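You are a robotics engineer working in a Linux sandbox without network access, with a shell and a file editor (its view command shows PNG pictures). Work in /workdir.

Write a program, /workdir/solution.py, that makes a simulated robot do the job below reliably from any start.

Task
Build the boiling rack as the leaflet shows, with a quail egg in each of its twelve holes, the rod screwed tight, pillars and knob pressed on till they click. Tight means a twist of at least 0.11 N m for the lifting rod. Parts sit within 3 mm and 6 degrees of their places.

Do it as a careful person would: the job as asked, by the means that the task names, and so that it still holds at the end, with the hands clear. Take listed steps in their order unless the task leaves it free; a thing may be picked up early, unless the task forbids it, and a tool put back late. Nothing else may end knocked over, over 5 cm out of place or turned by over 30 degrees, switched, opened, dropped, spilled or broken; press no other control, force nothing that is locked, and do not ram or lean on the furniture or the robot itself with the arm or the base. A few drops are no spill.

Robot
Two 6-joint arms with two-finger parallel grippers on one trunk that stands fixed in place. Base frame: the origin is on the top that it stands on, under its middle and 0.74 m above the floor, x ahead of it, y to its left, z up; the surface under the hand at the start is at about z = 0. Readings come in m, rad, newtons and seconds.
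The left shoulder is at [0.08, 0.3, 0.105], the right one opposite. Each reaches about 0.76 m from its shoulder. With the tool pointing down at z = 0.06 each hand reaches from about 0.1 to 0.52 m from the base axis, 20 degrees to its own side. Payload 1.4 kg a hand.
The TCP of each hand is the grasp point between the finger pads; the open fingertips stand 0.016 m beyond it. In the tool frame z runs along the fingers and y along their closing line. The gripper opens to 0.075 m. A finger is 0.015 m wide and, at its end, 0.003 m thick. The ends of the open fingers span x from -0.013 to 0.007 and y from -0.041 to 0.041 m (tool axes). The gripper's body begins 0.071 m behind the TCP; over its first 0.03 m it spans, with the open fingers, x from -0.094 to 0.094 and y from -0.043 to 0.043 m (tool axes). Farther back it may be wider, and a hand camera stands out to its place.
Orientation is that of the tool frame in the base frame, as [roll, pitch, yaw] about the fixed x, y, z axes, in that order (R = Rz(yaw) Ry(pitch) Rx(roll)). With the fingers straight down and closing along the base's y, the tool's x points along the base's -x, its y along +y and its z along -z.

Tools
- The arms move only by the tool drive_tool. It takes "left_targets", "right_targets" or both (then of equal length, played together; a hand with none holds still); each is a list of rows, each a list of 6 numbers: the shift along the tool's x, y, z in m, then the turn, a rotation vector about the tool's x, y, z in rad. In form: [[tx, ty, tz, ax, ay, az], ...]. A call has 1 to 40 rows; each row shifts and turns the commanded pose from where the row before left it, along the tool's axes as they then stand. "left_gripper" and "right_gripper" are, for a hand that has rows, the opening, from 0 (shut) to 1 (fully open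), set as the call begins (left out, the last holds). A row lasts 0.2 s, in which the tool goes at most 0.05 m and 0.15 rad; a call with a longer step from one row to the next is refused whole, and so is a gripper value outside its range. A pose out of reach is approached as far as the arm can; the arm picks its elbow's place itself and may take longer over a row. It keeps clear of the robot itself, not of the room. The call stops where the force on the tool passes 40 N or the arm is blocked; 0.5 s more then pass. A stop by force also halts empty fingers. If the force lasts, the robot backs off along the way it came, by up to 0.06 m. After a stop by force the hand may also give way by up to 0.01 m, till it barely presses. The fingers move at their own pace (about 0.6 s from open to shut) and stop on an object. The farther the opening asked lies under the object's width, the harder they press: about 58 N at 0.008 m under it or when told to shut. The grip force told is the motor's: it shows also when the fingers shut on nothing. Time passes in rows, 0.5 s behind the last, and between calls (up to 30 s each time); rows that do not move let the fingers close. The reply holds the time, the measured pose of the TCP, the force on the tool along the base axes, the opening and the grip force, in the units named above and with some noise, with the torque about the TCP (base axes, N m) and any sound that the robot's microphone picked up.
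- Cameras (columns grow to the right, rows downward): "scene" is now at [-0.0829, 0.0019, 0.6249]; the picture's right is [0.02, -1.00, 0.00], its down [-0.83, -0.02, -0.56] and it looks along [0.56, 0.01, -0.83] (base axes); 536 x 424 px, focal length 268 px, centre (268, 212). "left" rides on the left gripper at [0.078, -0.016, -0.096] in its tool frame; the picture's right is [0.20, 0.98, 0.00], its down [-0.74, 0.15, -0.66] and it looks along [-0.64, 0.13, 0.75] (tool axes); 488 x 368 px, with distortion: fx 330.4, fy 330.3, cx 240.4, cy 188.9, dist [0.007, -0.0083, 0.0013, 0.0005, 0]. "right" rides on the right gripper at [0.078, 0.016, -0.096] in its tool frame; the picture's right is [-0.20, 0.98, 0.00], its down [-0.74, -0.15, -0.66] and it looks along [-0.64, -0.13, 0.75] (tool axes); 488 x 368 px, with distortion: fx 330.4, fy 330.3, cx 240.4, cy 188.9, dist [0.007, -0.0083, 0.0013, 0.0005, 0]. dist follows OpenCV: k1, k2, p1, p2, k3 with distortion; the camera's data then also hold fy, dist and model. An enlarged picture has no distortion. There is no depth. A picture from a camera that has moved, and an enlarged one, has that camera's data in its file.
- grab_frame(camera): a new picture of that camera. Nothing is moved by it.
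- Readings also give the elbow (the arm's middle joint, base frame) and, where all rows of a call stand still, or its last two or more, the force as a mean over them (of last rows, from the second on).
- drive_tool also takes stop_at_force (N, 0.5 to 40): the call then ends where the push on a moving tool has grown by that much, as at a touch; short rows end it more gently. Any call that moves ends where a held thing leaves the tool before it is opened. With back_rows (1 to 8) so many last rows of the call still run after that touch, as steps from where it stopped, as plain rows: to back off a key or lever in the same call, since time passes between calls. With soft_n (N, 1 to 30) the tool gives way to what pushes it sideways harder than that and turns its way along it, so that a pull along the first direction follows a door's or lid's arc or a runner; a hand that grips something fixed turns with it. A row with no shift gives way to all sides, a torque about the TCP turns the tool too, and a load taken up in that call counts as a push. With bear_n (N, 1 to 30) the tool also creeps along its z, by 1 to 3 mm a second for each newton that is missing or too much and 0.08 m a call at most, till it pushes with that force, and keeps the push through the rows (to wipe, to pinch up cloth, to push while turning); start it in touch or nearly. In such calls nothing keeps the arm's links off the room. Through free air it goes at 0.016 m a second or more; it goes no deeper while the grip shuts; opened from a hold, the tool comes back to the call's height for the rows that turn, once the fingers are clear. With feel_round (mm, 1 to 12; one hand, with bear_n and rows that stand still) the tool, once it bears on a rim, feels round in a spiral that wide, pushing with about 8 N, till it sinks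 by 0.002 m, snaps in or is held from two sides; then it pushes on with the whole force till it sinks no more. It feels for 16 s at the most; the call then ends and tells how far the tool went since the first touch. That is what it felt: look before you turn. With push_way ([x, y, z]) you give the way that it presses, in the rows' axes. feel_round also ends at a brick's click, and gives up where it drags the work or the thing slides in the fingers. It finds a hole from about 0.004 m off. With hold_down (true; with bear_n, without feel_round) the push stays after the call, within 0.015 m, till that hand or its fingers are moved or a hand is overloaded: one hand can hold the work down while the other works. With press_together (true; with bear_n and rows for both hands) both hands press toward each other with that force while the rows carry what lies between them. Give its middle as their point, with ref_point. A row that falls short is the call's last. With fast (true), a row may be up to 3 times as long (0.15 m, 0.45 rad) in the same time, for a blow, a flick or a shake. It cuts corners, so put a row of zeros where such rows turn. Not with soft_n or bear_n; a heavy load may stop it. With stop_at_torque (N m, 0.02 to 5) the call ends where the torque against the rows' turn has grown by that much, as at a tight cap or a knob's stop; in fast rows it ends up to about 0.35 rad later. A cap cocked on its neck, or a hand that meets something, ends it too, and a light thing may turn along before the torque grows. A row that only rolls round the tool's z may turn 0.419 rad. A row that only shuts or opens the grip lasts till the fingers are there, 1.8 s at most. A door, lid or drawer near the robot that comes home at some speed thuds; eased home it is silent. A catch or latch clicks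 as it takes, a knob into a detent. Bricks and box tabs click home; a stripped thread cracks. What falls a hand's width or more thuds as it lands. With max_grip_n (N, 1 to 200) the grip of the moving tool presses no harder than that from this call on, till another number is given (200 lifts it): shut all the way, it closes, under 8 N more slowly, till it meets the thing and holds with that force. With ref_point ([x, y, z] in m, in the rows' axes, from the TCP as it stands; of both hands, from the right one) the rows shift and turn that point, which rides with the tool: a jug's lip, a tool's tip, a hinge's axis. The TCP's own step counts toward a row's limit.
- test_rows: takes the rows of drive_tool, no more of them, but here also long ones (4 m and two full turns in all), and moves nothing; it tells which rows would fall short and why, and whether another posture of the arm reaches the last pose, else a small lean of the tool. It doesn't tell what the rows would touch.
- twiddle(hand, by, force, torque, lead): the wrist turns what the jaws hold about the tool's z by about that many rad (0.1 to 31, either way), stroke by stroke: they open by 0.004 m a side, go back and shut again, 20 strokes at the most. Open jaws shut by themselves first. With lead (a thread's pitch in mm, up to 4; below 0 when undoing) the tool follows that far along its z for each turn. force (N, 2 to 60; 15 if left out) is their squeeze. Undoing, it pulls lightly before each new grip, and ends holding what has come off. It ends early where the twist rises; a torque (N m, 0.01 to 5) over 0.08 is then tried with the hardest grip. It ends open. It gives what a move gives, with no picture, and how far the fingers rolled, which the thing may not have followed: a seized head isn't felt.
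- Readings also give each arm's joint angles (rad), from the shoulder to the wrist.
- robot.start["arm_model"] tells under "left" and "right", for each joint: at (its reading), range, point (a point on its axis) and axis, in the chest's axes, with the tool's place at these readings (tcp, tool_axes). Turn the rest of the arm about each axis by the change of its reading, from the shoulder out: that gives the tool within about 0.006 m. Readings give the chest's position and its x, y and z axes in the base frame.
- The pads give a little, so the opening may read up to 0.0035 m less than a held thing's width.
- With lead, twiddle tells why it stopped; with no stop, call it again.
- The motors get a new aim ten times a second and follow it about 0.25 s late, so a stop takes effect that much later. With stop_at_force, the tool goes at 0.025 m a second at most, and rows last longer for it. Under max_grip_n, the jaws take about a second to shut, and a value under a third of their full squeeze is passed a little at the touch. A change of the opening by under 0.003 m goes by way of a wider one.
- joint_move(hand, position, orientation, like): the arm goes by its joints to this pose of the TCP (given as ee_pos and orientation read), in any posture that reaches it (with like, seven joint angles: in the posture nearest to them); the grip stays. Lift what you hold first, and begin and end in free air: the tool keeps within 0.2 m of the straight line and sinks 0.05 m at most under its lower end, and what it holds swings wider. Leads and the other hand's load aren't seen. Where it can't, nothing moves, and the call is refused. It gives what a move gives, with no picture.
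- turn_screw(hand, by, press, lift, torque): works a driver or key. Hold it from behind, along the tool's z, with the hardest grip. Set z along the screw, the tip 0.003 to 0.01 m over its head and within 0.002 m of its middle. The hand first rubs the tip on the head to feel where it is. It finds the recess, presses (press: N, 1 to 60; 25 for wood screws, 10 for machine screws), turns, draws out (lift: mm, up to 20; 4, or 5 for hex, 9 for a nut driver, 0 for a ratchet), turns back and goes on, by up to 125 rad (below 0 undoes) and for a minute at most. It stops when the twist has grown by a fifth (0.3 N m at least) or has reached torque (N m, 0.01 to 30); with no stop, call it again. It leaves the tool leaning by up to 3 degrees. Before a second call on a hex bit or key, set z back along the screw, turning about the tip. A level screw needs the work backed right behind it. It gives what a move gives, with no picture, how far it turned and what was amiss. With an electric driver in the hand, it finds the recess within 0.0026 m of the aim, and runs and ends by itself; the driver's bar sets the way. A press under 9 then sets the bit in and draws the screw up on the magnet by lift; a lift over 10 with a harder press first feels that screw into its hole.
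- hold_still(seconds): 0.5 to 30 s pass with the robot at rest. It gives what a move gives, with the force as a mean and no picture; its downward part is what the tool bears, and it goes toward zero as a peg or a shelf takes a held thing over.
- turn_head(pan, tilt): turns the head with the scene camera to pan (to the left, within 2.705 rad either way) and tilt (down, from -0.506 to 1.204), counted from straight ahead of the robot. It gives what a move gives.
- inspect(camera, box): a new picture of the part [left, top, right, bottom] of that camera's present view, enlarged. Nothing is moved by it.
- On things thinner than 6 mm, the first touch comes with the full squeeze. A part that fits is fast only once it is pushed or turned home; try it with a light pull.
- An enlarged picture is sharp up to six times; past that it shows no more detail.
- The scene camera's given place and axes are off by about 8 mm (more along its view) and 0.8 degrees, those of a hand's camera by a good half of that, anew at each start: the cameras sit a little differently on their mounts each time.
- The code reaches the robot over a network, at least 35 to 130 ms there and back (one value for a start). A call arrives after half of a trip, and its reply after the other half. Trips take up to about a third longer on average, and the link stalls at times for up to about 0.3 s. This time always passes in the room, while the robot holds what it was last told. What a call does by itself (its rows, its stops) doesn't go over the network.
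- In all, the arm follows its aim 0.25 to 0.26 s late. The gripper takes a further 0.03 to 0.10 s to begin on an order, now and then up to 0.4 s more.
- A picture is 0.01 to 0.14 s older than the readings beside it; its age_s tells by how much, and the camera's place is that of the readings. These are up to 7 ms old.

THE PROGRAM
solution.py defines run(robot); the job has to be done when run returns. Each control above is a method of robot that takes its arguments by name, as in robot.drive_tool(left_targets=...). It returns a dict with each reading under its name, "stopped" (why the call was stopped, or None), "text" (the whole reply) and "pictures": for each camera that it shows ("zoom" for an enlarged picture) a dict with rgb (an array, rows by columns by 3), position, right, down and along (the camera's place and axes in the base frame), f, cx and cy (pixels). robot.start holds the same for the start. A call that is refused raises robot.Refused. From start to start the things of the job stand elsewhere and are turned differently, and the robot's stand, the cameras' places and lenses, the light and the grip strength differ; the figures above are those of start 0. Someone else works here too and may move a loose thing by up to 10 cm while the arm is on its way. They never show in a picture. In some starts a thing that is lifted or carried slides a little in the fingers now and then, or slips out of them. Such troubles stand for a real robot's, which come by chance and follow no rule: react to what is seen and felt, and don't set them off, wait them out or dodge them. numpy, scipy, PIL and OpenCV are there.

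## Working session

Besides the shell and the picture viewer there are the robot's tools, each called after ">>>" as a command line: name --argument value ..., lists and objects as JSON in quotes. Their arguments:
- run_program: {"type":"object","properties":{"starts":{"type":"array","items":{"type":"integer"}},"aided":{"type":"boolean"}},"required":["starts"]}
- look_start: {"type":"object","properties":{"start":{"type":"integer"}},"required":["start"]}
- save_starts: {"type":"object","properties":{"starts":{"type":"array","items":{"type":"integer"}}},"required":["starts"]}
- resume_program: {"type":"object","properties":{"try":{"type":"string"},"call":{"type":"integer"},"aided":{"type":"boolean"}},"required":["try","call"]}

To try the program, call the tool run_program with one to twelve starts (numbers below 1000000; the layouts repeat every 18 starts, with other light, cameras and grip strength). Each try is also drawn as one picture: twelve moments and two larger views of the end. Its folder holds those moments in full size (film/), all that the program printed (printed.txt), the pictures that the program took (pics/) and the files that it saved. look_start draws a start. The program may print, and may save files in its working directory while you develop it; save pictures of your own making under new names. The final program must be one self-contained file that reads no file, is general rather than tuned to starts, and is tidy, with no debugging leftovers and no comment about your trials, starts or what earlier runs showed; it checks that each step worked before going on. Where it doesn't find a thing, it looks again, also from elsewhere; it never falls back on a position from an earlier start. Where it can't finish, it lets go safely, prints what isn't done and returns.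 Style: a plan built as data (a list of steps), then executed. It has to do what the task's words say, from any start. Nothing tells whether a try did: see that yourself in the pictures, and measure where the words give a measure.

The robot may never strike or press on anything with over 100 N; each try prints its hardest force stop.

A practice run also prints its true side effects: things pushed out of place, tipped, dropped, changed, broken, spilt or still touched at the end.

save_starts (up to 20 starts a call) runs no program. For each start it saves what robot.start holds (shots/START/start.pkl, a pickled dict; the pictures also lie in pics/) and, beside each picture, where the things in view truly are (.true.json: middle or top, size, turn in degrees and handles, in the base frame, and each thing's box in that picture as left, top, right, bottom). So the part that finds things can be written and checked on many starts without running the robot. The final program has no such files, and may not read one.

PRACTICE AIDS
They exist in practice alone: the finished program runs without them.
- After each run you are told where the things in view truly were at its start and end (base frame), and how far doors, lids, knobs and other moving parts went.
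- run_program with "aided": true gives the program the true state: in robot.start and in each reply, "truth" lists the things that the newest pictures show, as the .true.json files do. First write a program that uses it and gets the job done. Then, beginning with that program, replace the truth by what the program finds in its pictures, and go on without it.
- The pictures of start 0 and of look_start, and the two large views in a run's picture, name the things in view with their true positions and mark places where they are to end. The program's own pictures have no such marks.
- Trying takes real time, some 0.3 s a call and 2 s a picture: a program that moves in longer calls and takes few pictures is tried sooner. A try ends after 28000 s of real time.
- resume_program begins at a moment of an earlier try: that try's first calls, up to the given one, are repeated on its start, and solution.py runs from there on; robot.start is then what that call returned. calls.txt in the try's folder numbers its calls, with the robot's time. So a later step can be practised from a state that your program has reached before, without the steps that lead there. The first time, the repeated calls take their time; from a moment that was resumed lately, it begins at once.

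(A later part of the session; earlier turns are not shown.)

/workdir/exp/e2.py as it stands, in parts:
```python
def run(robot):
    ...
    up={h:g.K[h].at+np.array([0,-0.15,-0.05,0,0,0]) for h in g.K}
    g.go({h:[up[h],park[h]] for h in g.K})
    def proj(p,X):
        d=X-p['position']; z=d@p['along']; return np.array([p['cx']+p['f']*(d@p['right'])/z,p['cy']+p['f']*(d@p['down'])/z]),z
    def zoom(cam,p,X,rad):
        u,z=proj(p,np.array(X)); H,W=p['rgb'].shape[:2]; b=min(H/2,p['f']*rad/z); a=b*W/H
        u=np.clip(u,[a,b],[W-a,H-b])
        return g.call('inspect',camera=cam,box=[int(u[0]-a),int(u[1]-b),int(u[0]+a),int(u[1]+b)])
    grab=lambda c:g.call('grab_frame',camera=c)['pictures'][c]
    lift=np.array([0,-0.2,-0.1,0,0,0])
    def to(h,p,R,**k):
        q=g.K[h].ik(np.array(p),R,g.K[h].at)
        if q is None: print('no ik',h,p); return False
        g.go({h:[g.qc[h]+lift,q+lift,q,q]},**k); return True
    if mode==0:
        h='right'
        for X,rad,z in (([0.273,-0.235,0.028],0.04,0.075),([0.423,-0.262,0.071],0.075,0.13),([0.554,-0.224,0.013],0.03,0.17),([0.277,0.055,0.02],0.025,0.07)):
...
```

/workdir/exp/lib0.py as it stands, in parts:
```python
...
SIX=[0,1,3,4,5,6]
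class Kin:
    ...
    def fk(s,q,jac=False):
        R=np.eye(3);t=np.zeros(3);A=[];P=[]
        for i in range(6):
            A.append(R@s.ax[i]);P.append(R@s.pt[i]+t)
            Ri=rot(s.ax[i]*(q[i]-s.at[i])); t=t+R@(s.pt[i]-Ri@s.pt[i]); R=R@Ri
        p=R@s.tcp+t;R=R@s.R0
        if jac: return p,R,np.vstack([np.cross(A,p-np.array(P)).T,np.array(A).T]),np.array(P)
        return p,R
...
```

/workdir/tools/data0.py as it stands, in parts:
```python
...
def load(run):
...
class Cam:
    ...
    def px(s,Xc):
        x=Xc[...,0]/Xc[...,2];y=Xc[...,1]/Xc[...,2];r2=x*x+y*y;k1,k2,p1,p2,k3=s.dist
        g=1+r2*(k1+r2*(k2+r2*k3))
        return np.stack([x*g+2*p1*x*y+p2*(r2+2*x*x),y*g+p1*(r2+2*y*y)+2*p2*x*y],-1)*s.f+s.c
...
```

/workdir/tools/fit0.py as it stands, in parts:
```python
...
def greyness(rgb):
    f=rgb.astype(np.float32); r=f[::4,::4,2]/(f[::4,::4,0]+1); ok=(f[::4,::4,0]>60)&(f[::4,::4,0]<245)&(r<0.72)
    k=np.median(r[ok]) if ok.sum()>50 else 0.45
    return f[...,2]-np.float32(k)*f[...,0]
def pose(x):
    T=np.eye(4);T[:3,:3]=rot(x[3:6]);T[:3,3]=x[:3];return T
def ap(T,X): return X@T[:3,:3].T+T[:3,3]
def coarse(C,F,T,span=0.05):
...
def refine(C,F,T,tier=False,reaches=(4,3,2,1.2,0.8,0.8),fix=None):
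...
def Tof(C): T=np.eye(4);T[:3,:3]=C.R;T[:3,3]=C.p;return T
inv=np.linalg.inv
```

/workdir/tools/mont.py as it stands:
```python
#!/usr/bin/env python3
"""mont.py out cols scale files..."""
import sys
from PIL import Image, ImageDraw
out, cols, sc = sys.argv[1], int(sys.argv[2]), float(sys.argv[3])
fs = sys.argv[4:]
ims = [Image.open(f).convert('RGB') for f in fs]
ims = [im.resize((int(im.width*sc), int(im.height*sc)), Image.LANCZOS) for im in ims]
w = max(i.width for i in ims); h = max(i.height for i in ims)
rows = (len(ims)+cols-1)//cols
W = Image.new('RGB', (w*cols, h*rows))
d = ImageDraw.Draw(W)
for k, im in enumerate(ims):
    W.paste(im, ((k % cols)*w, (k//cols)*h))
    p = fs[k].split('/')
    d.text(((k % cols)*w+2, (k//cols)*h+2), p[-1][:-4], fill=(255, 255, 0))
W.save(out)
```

View /tmp/m.png

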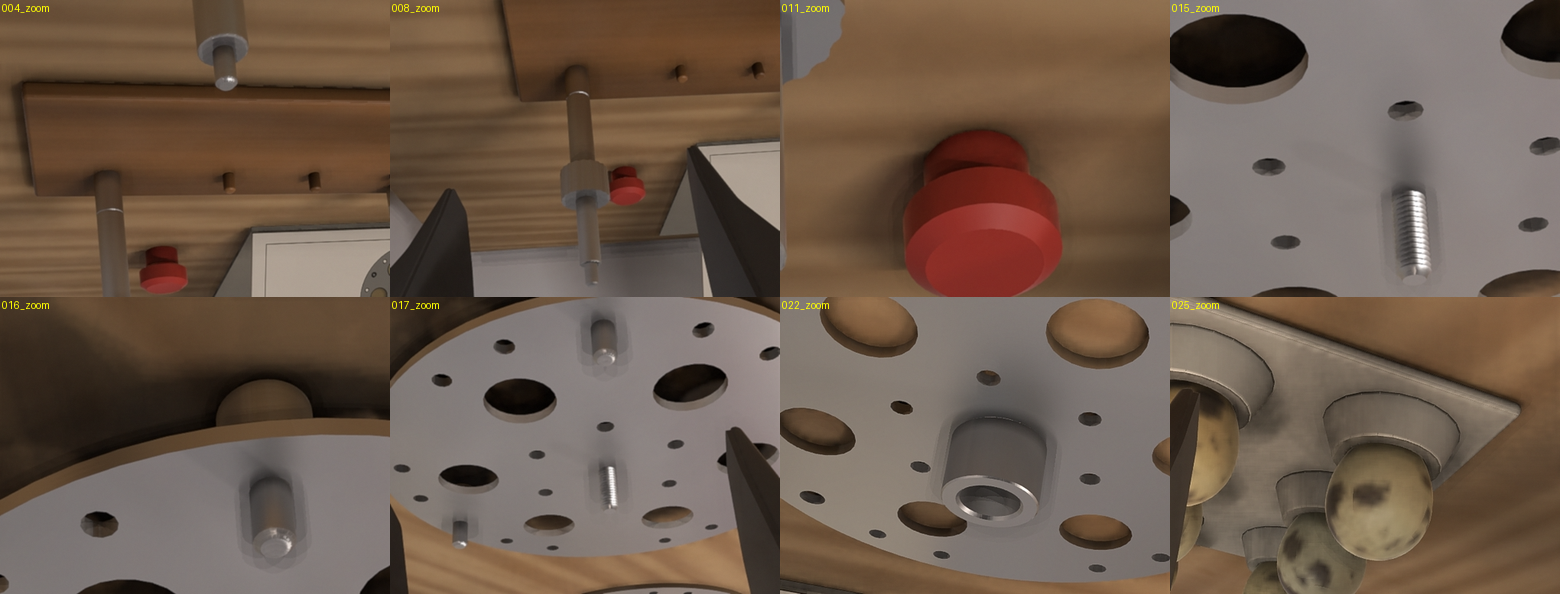

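View /tmp/m1.png

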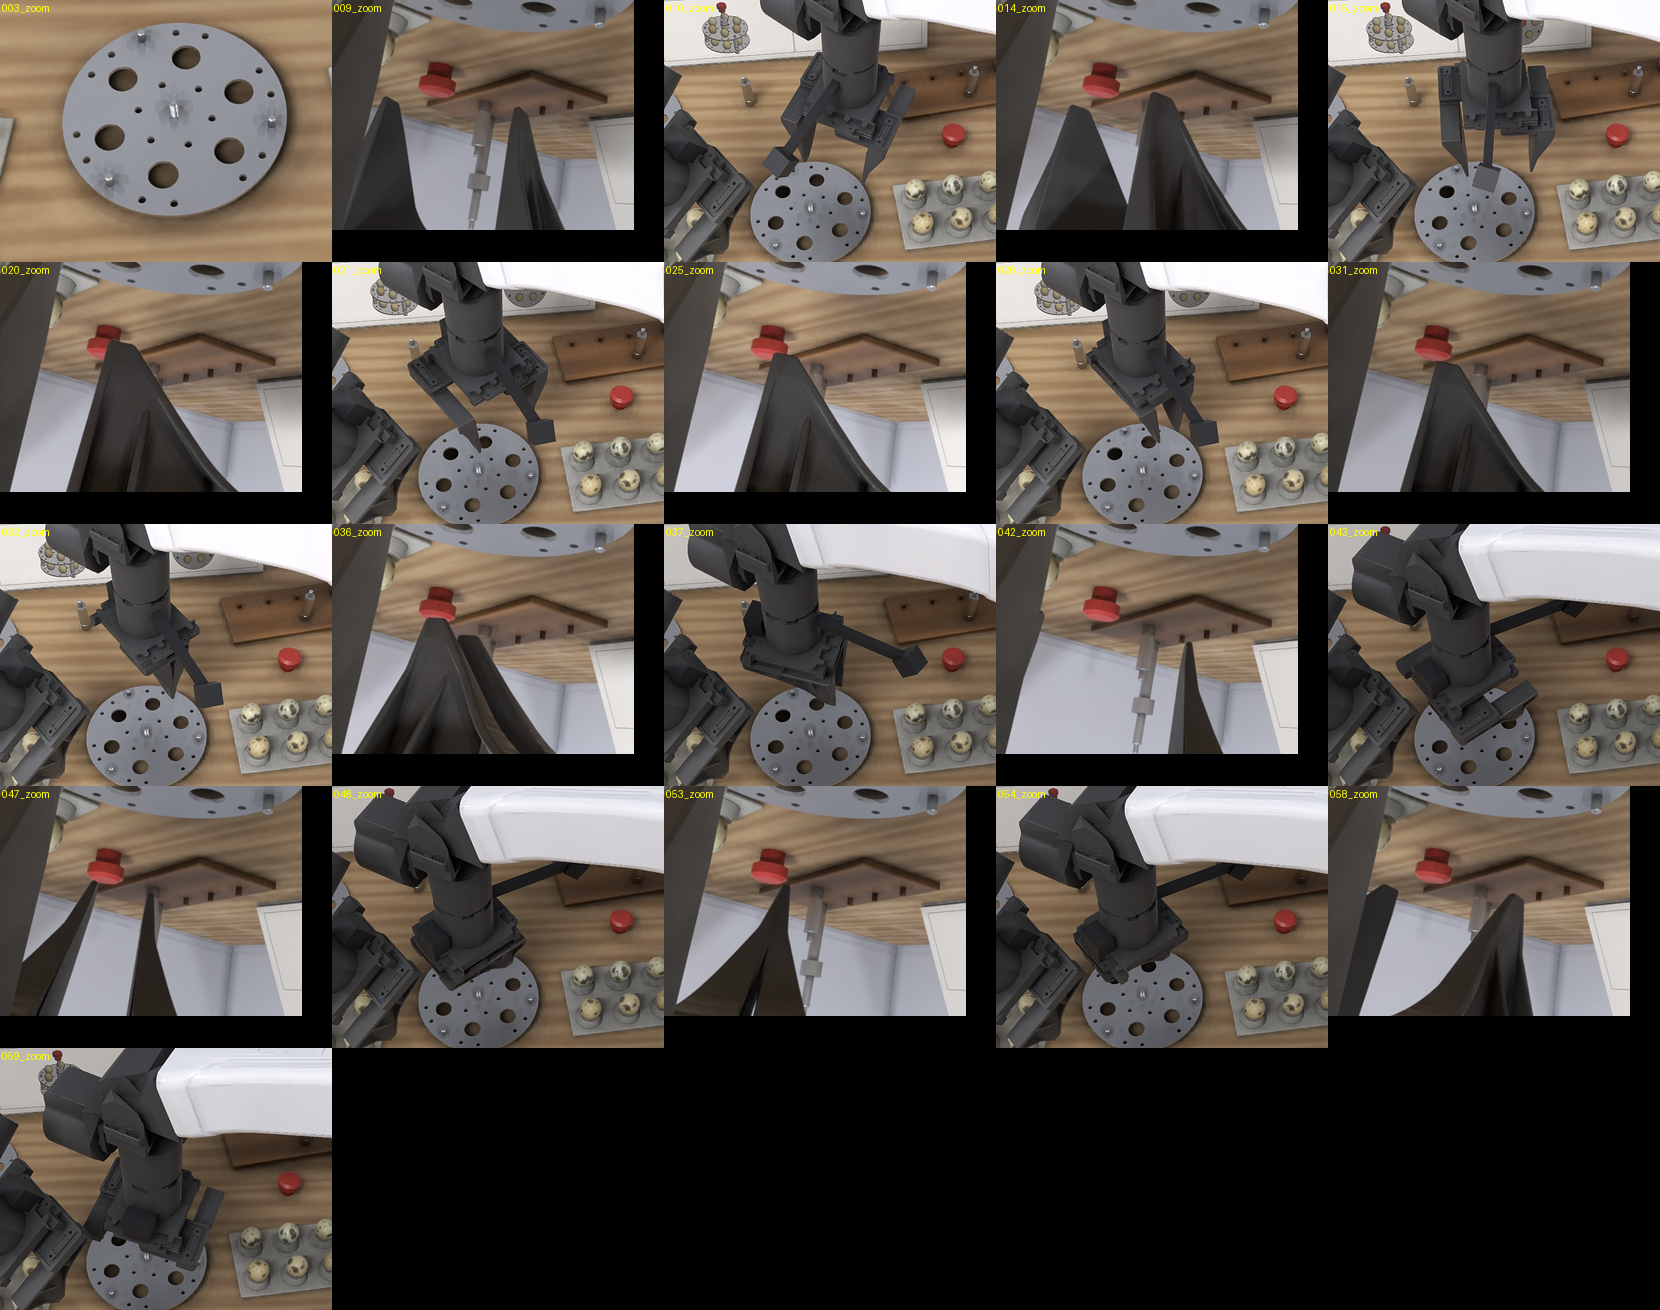

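```bash
cd /workdir; cat > /tmp/c.py <<'EOF'
import sys; sys.path.insert(0,'tools')
from fit0 import *
def FK(K,q): p,R=K.fk(q); T=np.eye(4);T[:3,:3]=R;T[:3,3]=p; return T
for s in (1,3,7):
    L,P=load(f'005_start{s}'); st=L[0][2]; tr=st['truth'][0]; h='right'
    K=Kin(st['arm_model'][h],np.array(st['chest position']))
    B=pose([*tr['centre'][:2],0.016,0,0,np.radians(tr['yaw'])]); o=[]
    for i,p in enumerate(P):
        C=Cam(p);F=greyness(C.rgb); T=inv(Tof(C))@B
        q=np.array(p['read'][h+'_joint angles'])[SIX]
        if i==0: T,v=coarse(C,F,T,0.05); M=inv(FK(K,q))@Tof(C)
        T,info=refine(C,F,T)
        if i==0: B=Tof(C)@T
        tcp=(B@inv(T)@inv(M)@[0,0,0.03,1])[:3]; c=(FK(K,p['qc'][h])@[0,0,0.03,1])[:3]
        o.append(np.r_[tcp-c,(Tof(C)@inv(M)@[0,0,0.03,1])[:3]-c,q-p['qc'][h]]*1000)
    o=np.array(o).reshape(2,25,-1)
    for a in o:
        print(s,'settle',(a[1]-a[0])[:6].round(2)); a=a[1:]
        print('  hover mean',a[0::2].mean(0).round(1),'\n   std',a[0::2].std(0).round(2)); d=a[1::2]-a[0::2]
        print('  down mean',d.mean(0).round(1),'\n   std',d.std(0).round(2))
EOF
python3 /tmp/c.py
```

```text
1 settle [-0.08 -0.01 -0.08 -0.15 -0.02 -0.14]
  hover mean [  2.8   0.1   6.4   2.8  -0.2   6.5  -6.4 -14.9  -6.5   1.5  -4.3  -5.4] 
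   std [0.82 1.03 1.98 0.85 1.05 1.88 2.48 7.14 6.46 4.77 1.57 1.71]
  down mean [-1.1 -0.4 -1.9 -1.1 -0.2 -1.7  1.8  5.3  0.6  2.8  0.3  0.5] 
   std [0.57 0.59 1.23 0.59 0.73 1.16 1.99 3.93 4.18 2.29 2.09 1.12]
1 settle [-0.04 -0.01 -0.11 -0.02 -0.02 -0.12]
  hover mean [ 2.7  0.8  4.6  2.8  0.6  4.9 -4.5 -7.5 -9.6  2.  -4.6 -6.1] 
   std [0.53 0.47 1.03 0.53 0.42 1.02 1.36 2.26 3.16 2.54 1.65 1.95]
  down mean [-0.4 -0.1 -0.2 -0.4  0.  -0.2  0.9  0.1  0.6  0.6 -0.   0.4] 
   std [0.51 0.61 1.01 0.59 0.49 1.04 0.95 2.65 5.2  2.39 0.   0.76]
3 settle [-0.    0.06  0.01  0.01  0.01  0.01]
  hover mean [-0.3  0.9 -0.3  0.2  0.4 -0.5  0.7  3.2 -1.7  0.  -0.3 -1. ] 
   std [0.41 0.76 0.62 0.55 0.61 0.6  1.54 2.84 2.16 1.91 1.83 1.96]
  down mean [ 0.8  1.   2.6  0.8  1.1  2.5  0.2 -3.6 -7.1  3.9 -0.2 -0. ] 
   std [0.53 0.78 0.65 0.67 0.6  0.58 1.28 0.06 2.69 2.15 0.55 0.  ]
3 settle [ 0.01 -0.   -0.   -0.02 -0.   -0.01]
  hover mean [-0.4  1.4 -0.7  0.2  1.  -0.9  2.2  5.1 -2.8 -0.5 -0.1 -0.2] 
   std [0.5  0.64 0.57 0.5  0.55 0.66 1.62 1.95 2.98 1.95 1.58 2.22]
  down mean [ 0.8  1.1  2.7  1.1  1.   2.7 -0.2 -3.4 -7.7  4.2  0.2  0.2] 
   std [0.46 0.7  0.81 0.42 0.54 0.8  1.01 0.63 3.25 2.   0.55 0.55]
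7 settle [-0.01 -0.03 -0.01 -0.26  0.15 -0.01]
  hover mean [ 0.4  0.5 -0.2  0.2  0.6 -0.2 -0.8  3.8 -2.4  0.2 -0.3 -2.4] 
   std [0.52 0.61 0.56 0.62 0.56 0.59 1.46 2.22 3.24 1.93 1.72 1.53]
  down mean [ 0.3  0.5  2.4  0.4  0.5  2.3 -0.3 -3.7 -6.   5.4 -0.2  0.1] 
   std [0.77 0.98 1.21 0.74 1.07 1.2  1.48 0.25 5.25 2.19 0.99 0.28]
7 settle [-0.01 -0.03 -0.   -0.   -0.   -0.  ]
  hover mean [ 0.1 -0.7 -2.6 -0.2 -0.5 -2.5 -3.1  7.6  2.6 -2.7 -3.8 -6.4] 
   std [1.37 1.36 1.03 1.07 1.26 1.   2.38 4.63 5.9  2.78 0.17 2.99]
  down mean [  0.9   1.3   3.9   0.9   1.4   3.8   0.3  -3.6 -11.5   8.7   0.    0.1] 
   std [1.15 1.43 1.11 1.05 1.47 1.13 1.16 0.6  5.48 2.48 0.   0.86]
```

```bash
cd /workdir
cat > /tmp/d.py <<'EOF'
import sys; sys.path.insert(0,'tools')
from fit0 import *
for run,h in (('004_start0','left'),('004_start1','right'),('004_start3','right'),('004_start14','left'),('005_start7','right')):
    L=pickle.load(open(f'runs/{run}/log.pkl','rb')); st=L[0][2]; K=Kin(st['arm_model'][h],np.array(st['chest position']))
    D=[];T=[];Q=[];A=[];W=[]
    for name,k,r,qc in L:
        if name=='drive_tool' and h+'_targets' in k:
            q=np.array(r[h+'_joint angles'])[SIX]; J=K.fk(q,True)[2]; w=np.r_[r[h+'_ft_force'],r[h+'_torque']]
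            D.append(q-qc[h]); T.append(J.T@w); Q.append(q); s=np.array([.6]*3+[.02]*3)
            A.append(np.c_[inv(J.T)*D[-1],inv(J.T)]/s[:,None]); W.append(w/s)
    D=np.array(D);T=np.array(T)
    x=np.linalg.lstsq(np.vstack(A),np.hstack(W))[0]
    print(run,x.round(2),(np.vstack(A)@x-np.hstack(W)).std(),np.abs(D).max(0)*1000)
print([np.diff(np.unique(np.array(Q)[:,j]))[1:12]*1000 for j in range(6)])
EOF
python3 /tmp/d.py; cd runs/005_start6/pics; ../../../tools/mont.py /tmp/m.png 2 1.5 024_left.png 046_left.png 023_right.png 018_right.png
```

```text
004_start0 [ 0.93 -0.02 -0.3   0.98  5.6  -0.11 -0.   -0.01 -0.04 -0.02  0.   -0.  ] 1.796317701296801 [10.34  17.876 19.535 10.     9.104 11.15 ]
004_start1 [-1.49  0.11  0.62 -1.19  1.99  1.51  0.03 -0.02 -0.07 -0.04 -0.01  0.  ] 1.9279393659821824 [13.    18.625 18.147 12.    11.    10.659]
004_start3 [-1.03 -1.36  1.97  2.56  3.86  3.42  0.02 -0.06 -0.1  -0.04 -0.01  0.01] 1.639313139582311 [ 7.391 12.784 10.524 14.282 11.044  9.038]
004_start14 [-1.43 -0.83  1.48 -0.99  2.22 -0.14  0.01 -0.03 -0.11 -0.1  -0.01  0.01] 2.1444018620084937 [15.    17.941 23.222 13.63  10.607 12.   ]
005_start7 [ 0.5  -1.18  1.88  0.63 -0.15  3.29 -0.01 -0.04 -0.1  -0.05  0.01  0.  ] 1.3007523129578584 [17.    16.968 15.275 10.13   6.    10.297]
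[array([2., 4., 1., 2., 2., 1., 2., 2., 2., 1., 2.]), array([1., 7., 7., 2., 4., 1., 2., 4.]), array([5., 2., 2., 2., 1., 2., 2., 2., 1., 2., 2.]), array([2., 1., 2., 2., 2., 1., 2., 2., 2., 1., 2.]), array([2., 2., 3.]), array([3., 2., 2., 1., 2., 2., 1., 4., 3.])]
```

View /tmp/m.png

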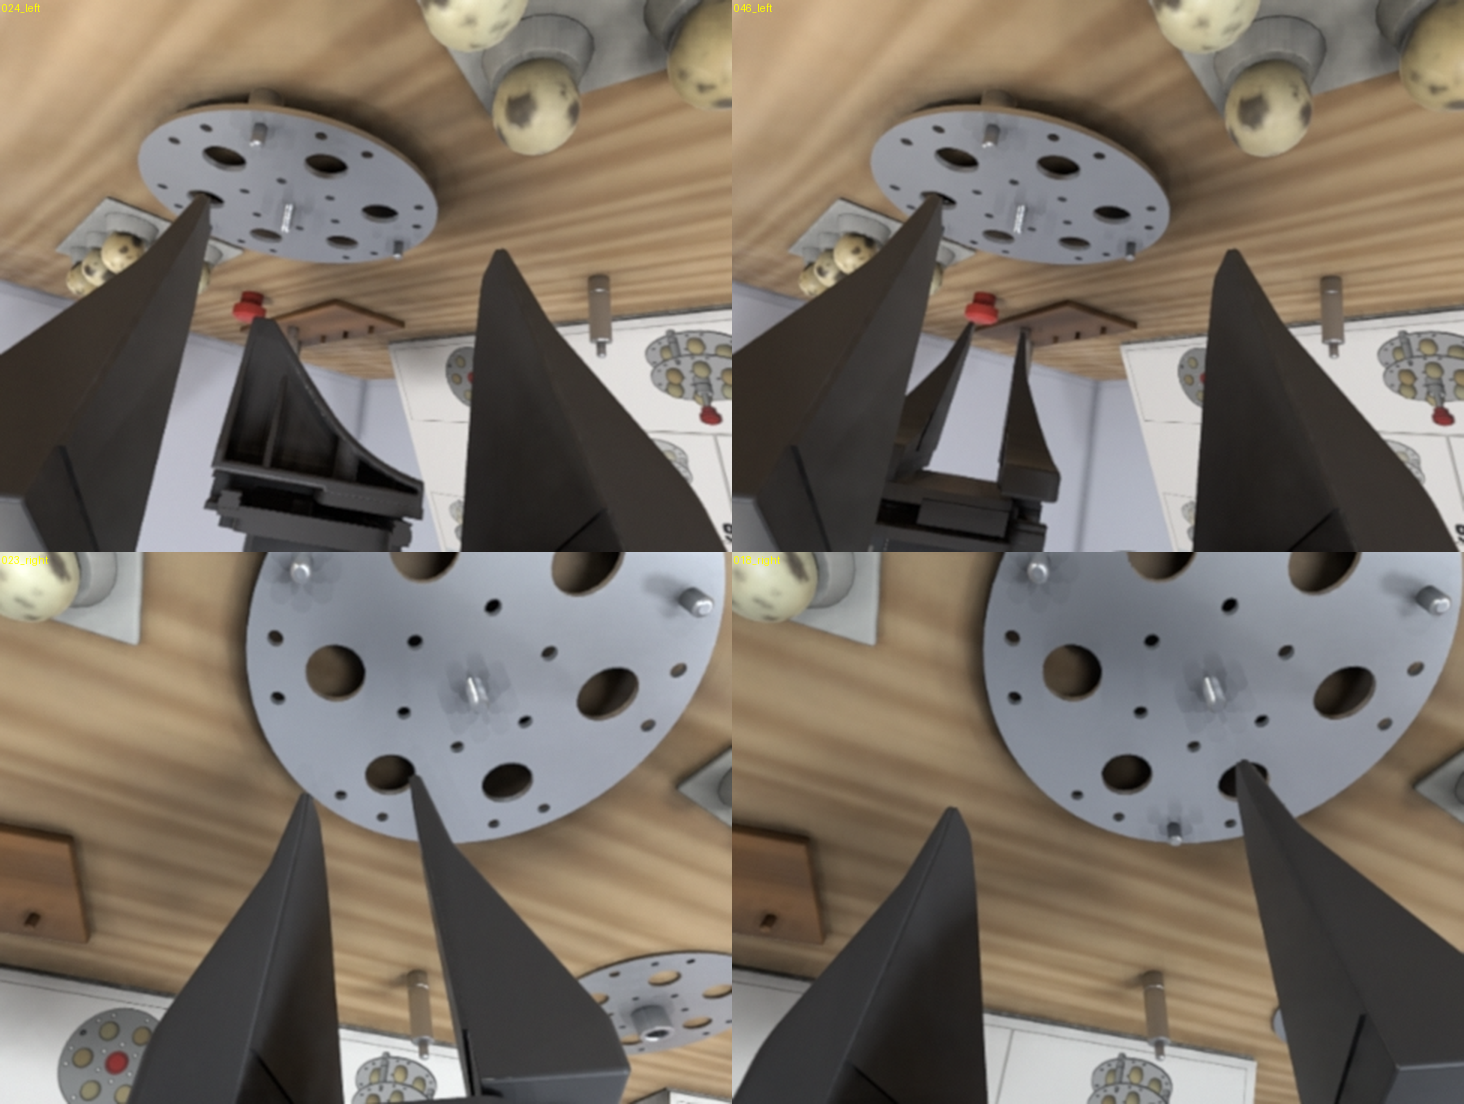

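```bash
cd /workdir; cat > /tmp/e.py <<'EOF'
import sys; sys.path.insert(0,'tools')
from fit0 import *
from scipy.optimize import least_squares
def Tr(r,h): T=np.eye(4);T[:3,:3]=Rot.from_euler('xyz',r[h+'_orientation']).as_matrix();T[:3,3]=r[h+'_ee_pos'];return T
def tips(rgb):
    R=cv2.GaussianBlur(rgb[...,0].astype(np.float32),(0,0),0.6); R=cv2.resize(R,None,fx=4,fy=4,interpolation=cv2.INTER_CUBIC); o=[]
    for x0,x1 in ((120,180),(310,365)):
        sub=R[110*4:205*4,x0*4:x1*4]; lo=np.percentile(sub,3); th=(lo+np.percentile(sub,60))/2
        n,lab,stt,_=cv2.connectedComponentsWithStats((sub<th).astype(np.uint8)); k=np.bincount(lab[-1][lab[-1]>0]).argmax()
        ys,xs=np.nonzero(lab==k); t=ys.min(); o.append([(xs[ys<t+6].mean()+0.5)/4-0.5+x0,t/4-0.5+110])
    return np.array(o)
def solve(C,M,u,w):
    f=lambda v:(C.px(ap(inv(M),np.array([[v[0],v[1]-w/2-.001,v[2]],[v[0],v[1]+w/2+.001,v[2]]])))-u).ravel()
    r=least_squares(f,[0.005,0,0.016]); return r.x,np.abs(r.fun).max()
A=[]
for s in range(18):
    st=pickle.load(open(f'shots/{s}/start.pkl','rb'))
    for h in ('left','right'):
        C=Cam(st['pictures'][h]); M=inv(Tr(st,h))@Tof(C)
        try: v,e=solve(C,M,tips(C.rgb),0.075)
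        except Exception: continue
        if e<1.5: A.append(v*1000)
A=np.array(A); print(len(A),np.median(A,0),A.mean(0),A.std(0))
for s in (0,1,3,14):
    L,P=load(f'004_start{s}')
    for h in ('left','right'):
        V=[]
        for p in P:
            if p['cam']==h and not p['zoom'] and p['read'][h+'_width']>0.07:
                C=Cam(p); M=inv(Tr(p['read'],h))@Tof(C)
                try: V.append(solve(C,M,tips(C.rgb),0.075)[0]*1000)
                except Exception: pass
        print(s,h,np.median(V,0).round(1))
L,P=load('005_start6'); tr=L[0][2]['truth'][0]; B=pose([*tr['centre'][:2],0.016,0,0,np.radians(tr['yaw'])])
def W(p):
    C=Cam(p);F=greyness(C.rgb); T,v=coarse(C,F,inv(Tof(C))@B,0.07); T,i=refine(C,F,T); print(i['n']); return C,B@inv(T)
byf={p['file'].split('/')[-1][:-4]:p for p in P}
p=byf['018_right']; C=Cam(p); M=inv(Tr(p['read'],'right'))@Tof(C)
V=[solve(Cam(p),M,tips(p['rgb']),0.075)[0] for p in P if p['cam']=='right' and p['read']['right_width']>0.07]; print(np.array(V)*1000); v=np.median(V,0)
M[:3,3]-=v-[0.004,0,0.016]
ims=[]
for a,b,ax in (('023_right','024_left',0),('045_right','046_left',1)):
    Ttool=W(byf[a])[1]@inv(M); C,Tl=W(byf[b]); print(ap(inv(Ttool),Tl[:3,3]))
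    g=np.arange(-110,30,0.2)*1e-3; gx=g if ax==0 else g+0.04
    X=np.stack(np.broadcast_arrays(gx[None,:],0.0135,g[:,None]),-1) if ax==0 else np.stack(np.broadcast_arrays(0.004,gx[None,:],g[:,None]),-1)
    u=C.px(ap(inv(Tl)@Ttool,X)).astype(np.float32); im=cv2.remap(C.rgb,u[...,0],u[...,1],cv2.INTER_CUBIC); im=(255*(im/255)**0.6).astype(np.uint8)
    for i in range(0,700,50):
        im[i,::3]=(0,255,0); im[::3,i]=(0,255,0); cv2.putText(im,str(round(gx[i]*1000)),(i+2,695),0,0.4,(255,255,0)); cv2.putText(im,str(round(g[i]*1000)),(2,i+12),0,0.4,(255,255,0))
    ims.append(im)
cv2.imwrite('/tmp/m.png',np.hstack(ims)[:,:,::-1])
EOF
python3 /tmp/e.py
```

```text
27 [ 6.253  0.311 15.4  ] [ 5.886  0.302 14.112] [3.644 2.394 5.816]
0 left [ 1.7  4.4 15.5]
0 right [ 8.1 -2.1  9.9]
1 left [10.9  0.7 15.1]
1 right [ -2.4 -10.2   7.2]
3 left [ 5.4  0.6 10.3]
3 right [ 5.6  4.  16.1]
14 left [ 9.6 -2.  12.5]
14 right [ 5.5 -1.1 17.3]
[[ 4.816  1.056  9.544]
 [ 4.72   1.109  9.487]
 [ 4.788  1.068  9.317]
 [15.129 -2.156  8.576]
 [14.528  5.686  3.278]]
400
157
[-0.017  0.285 -0.044]
510
489
[-0.285 -0.014 -0.044]
```

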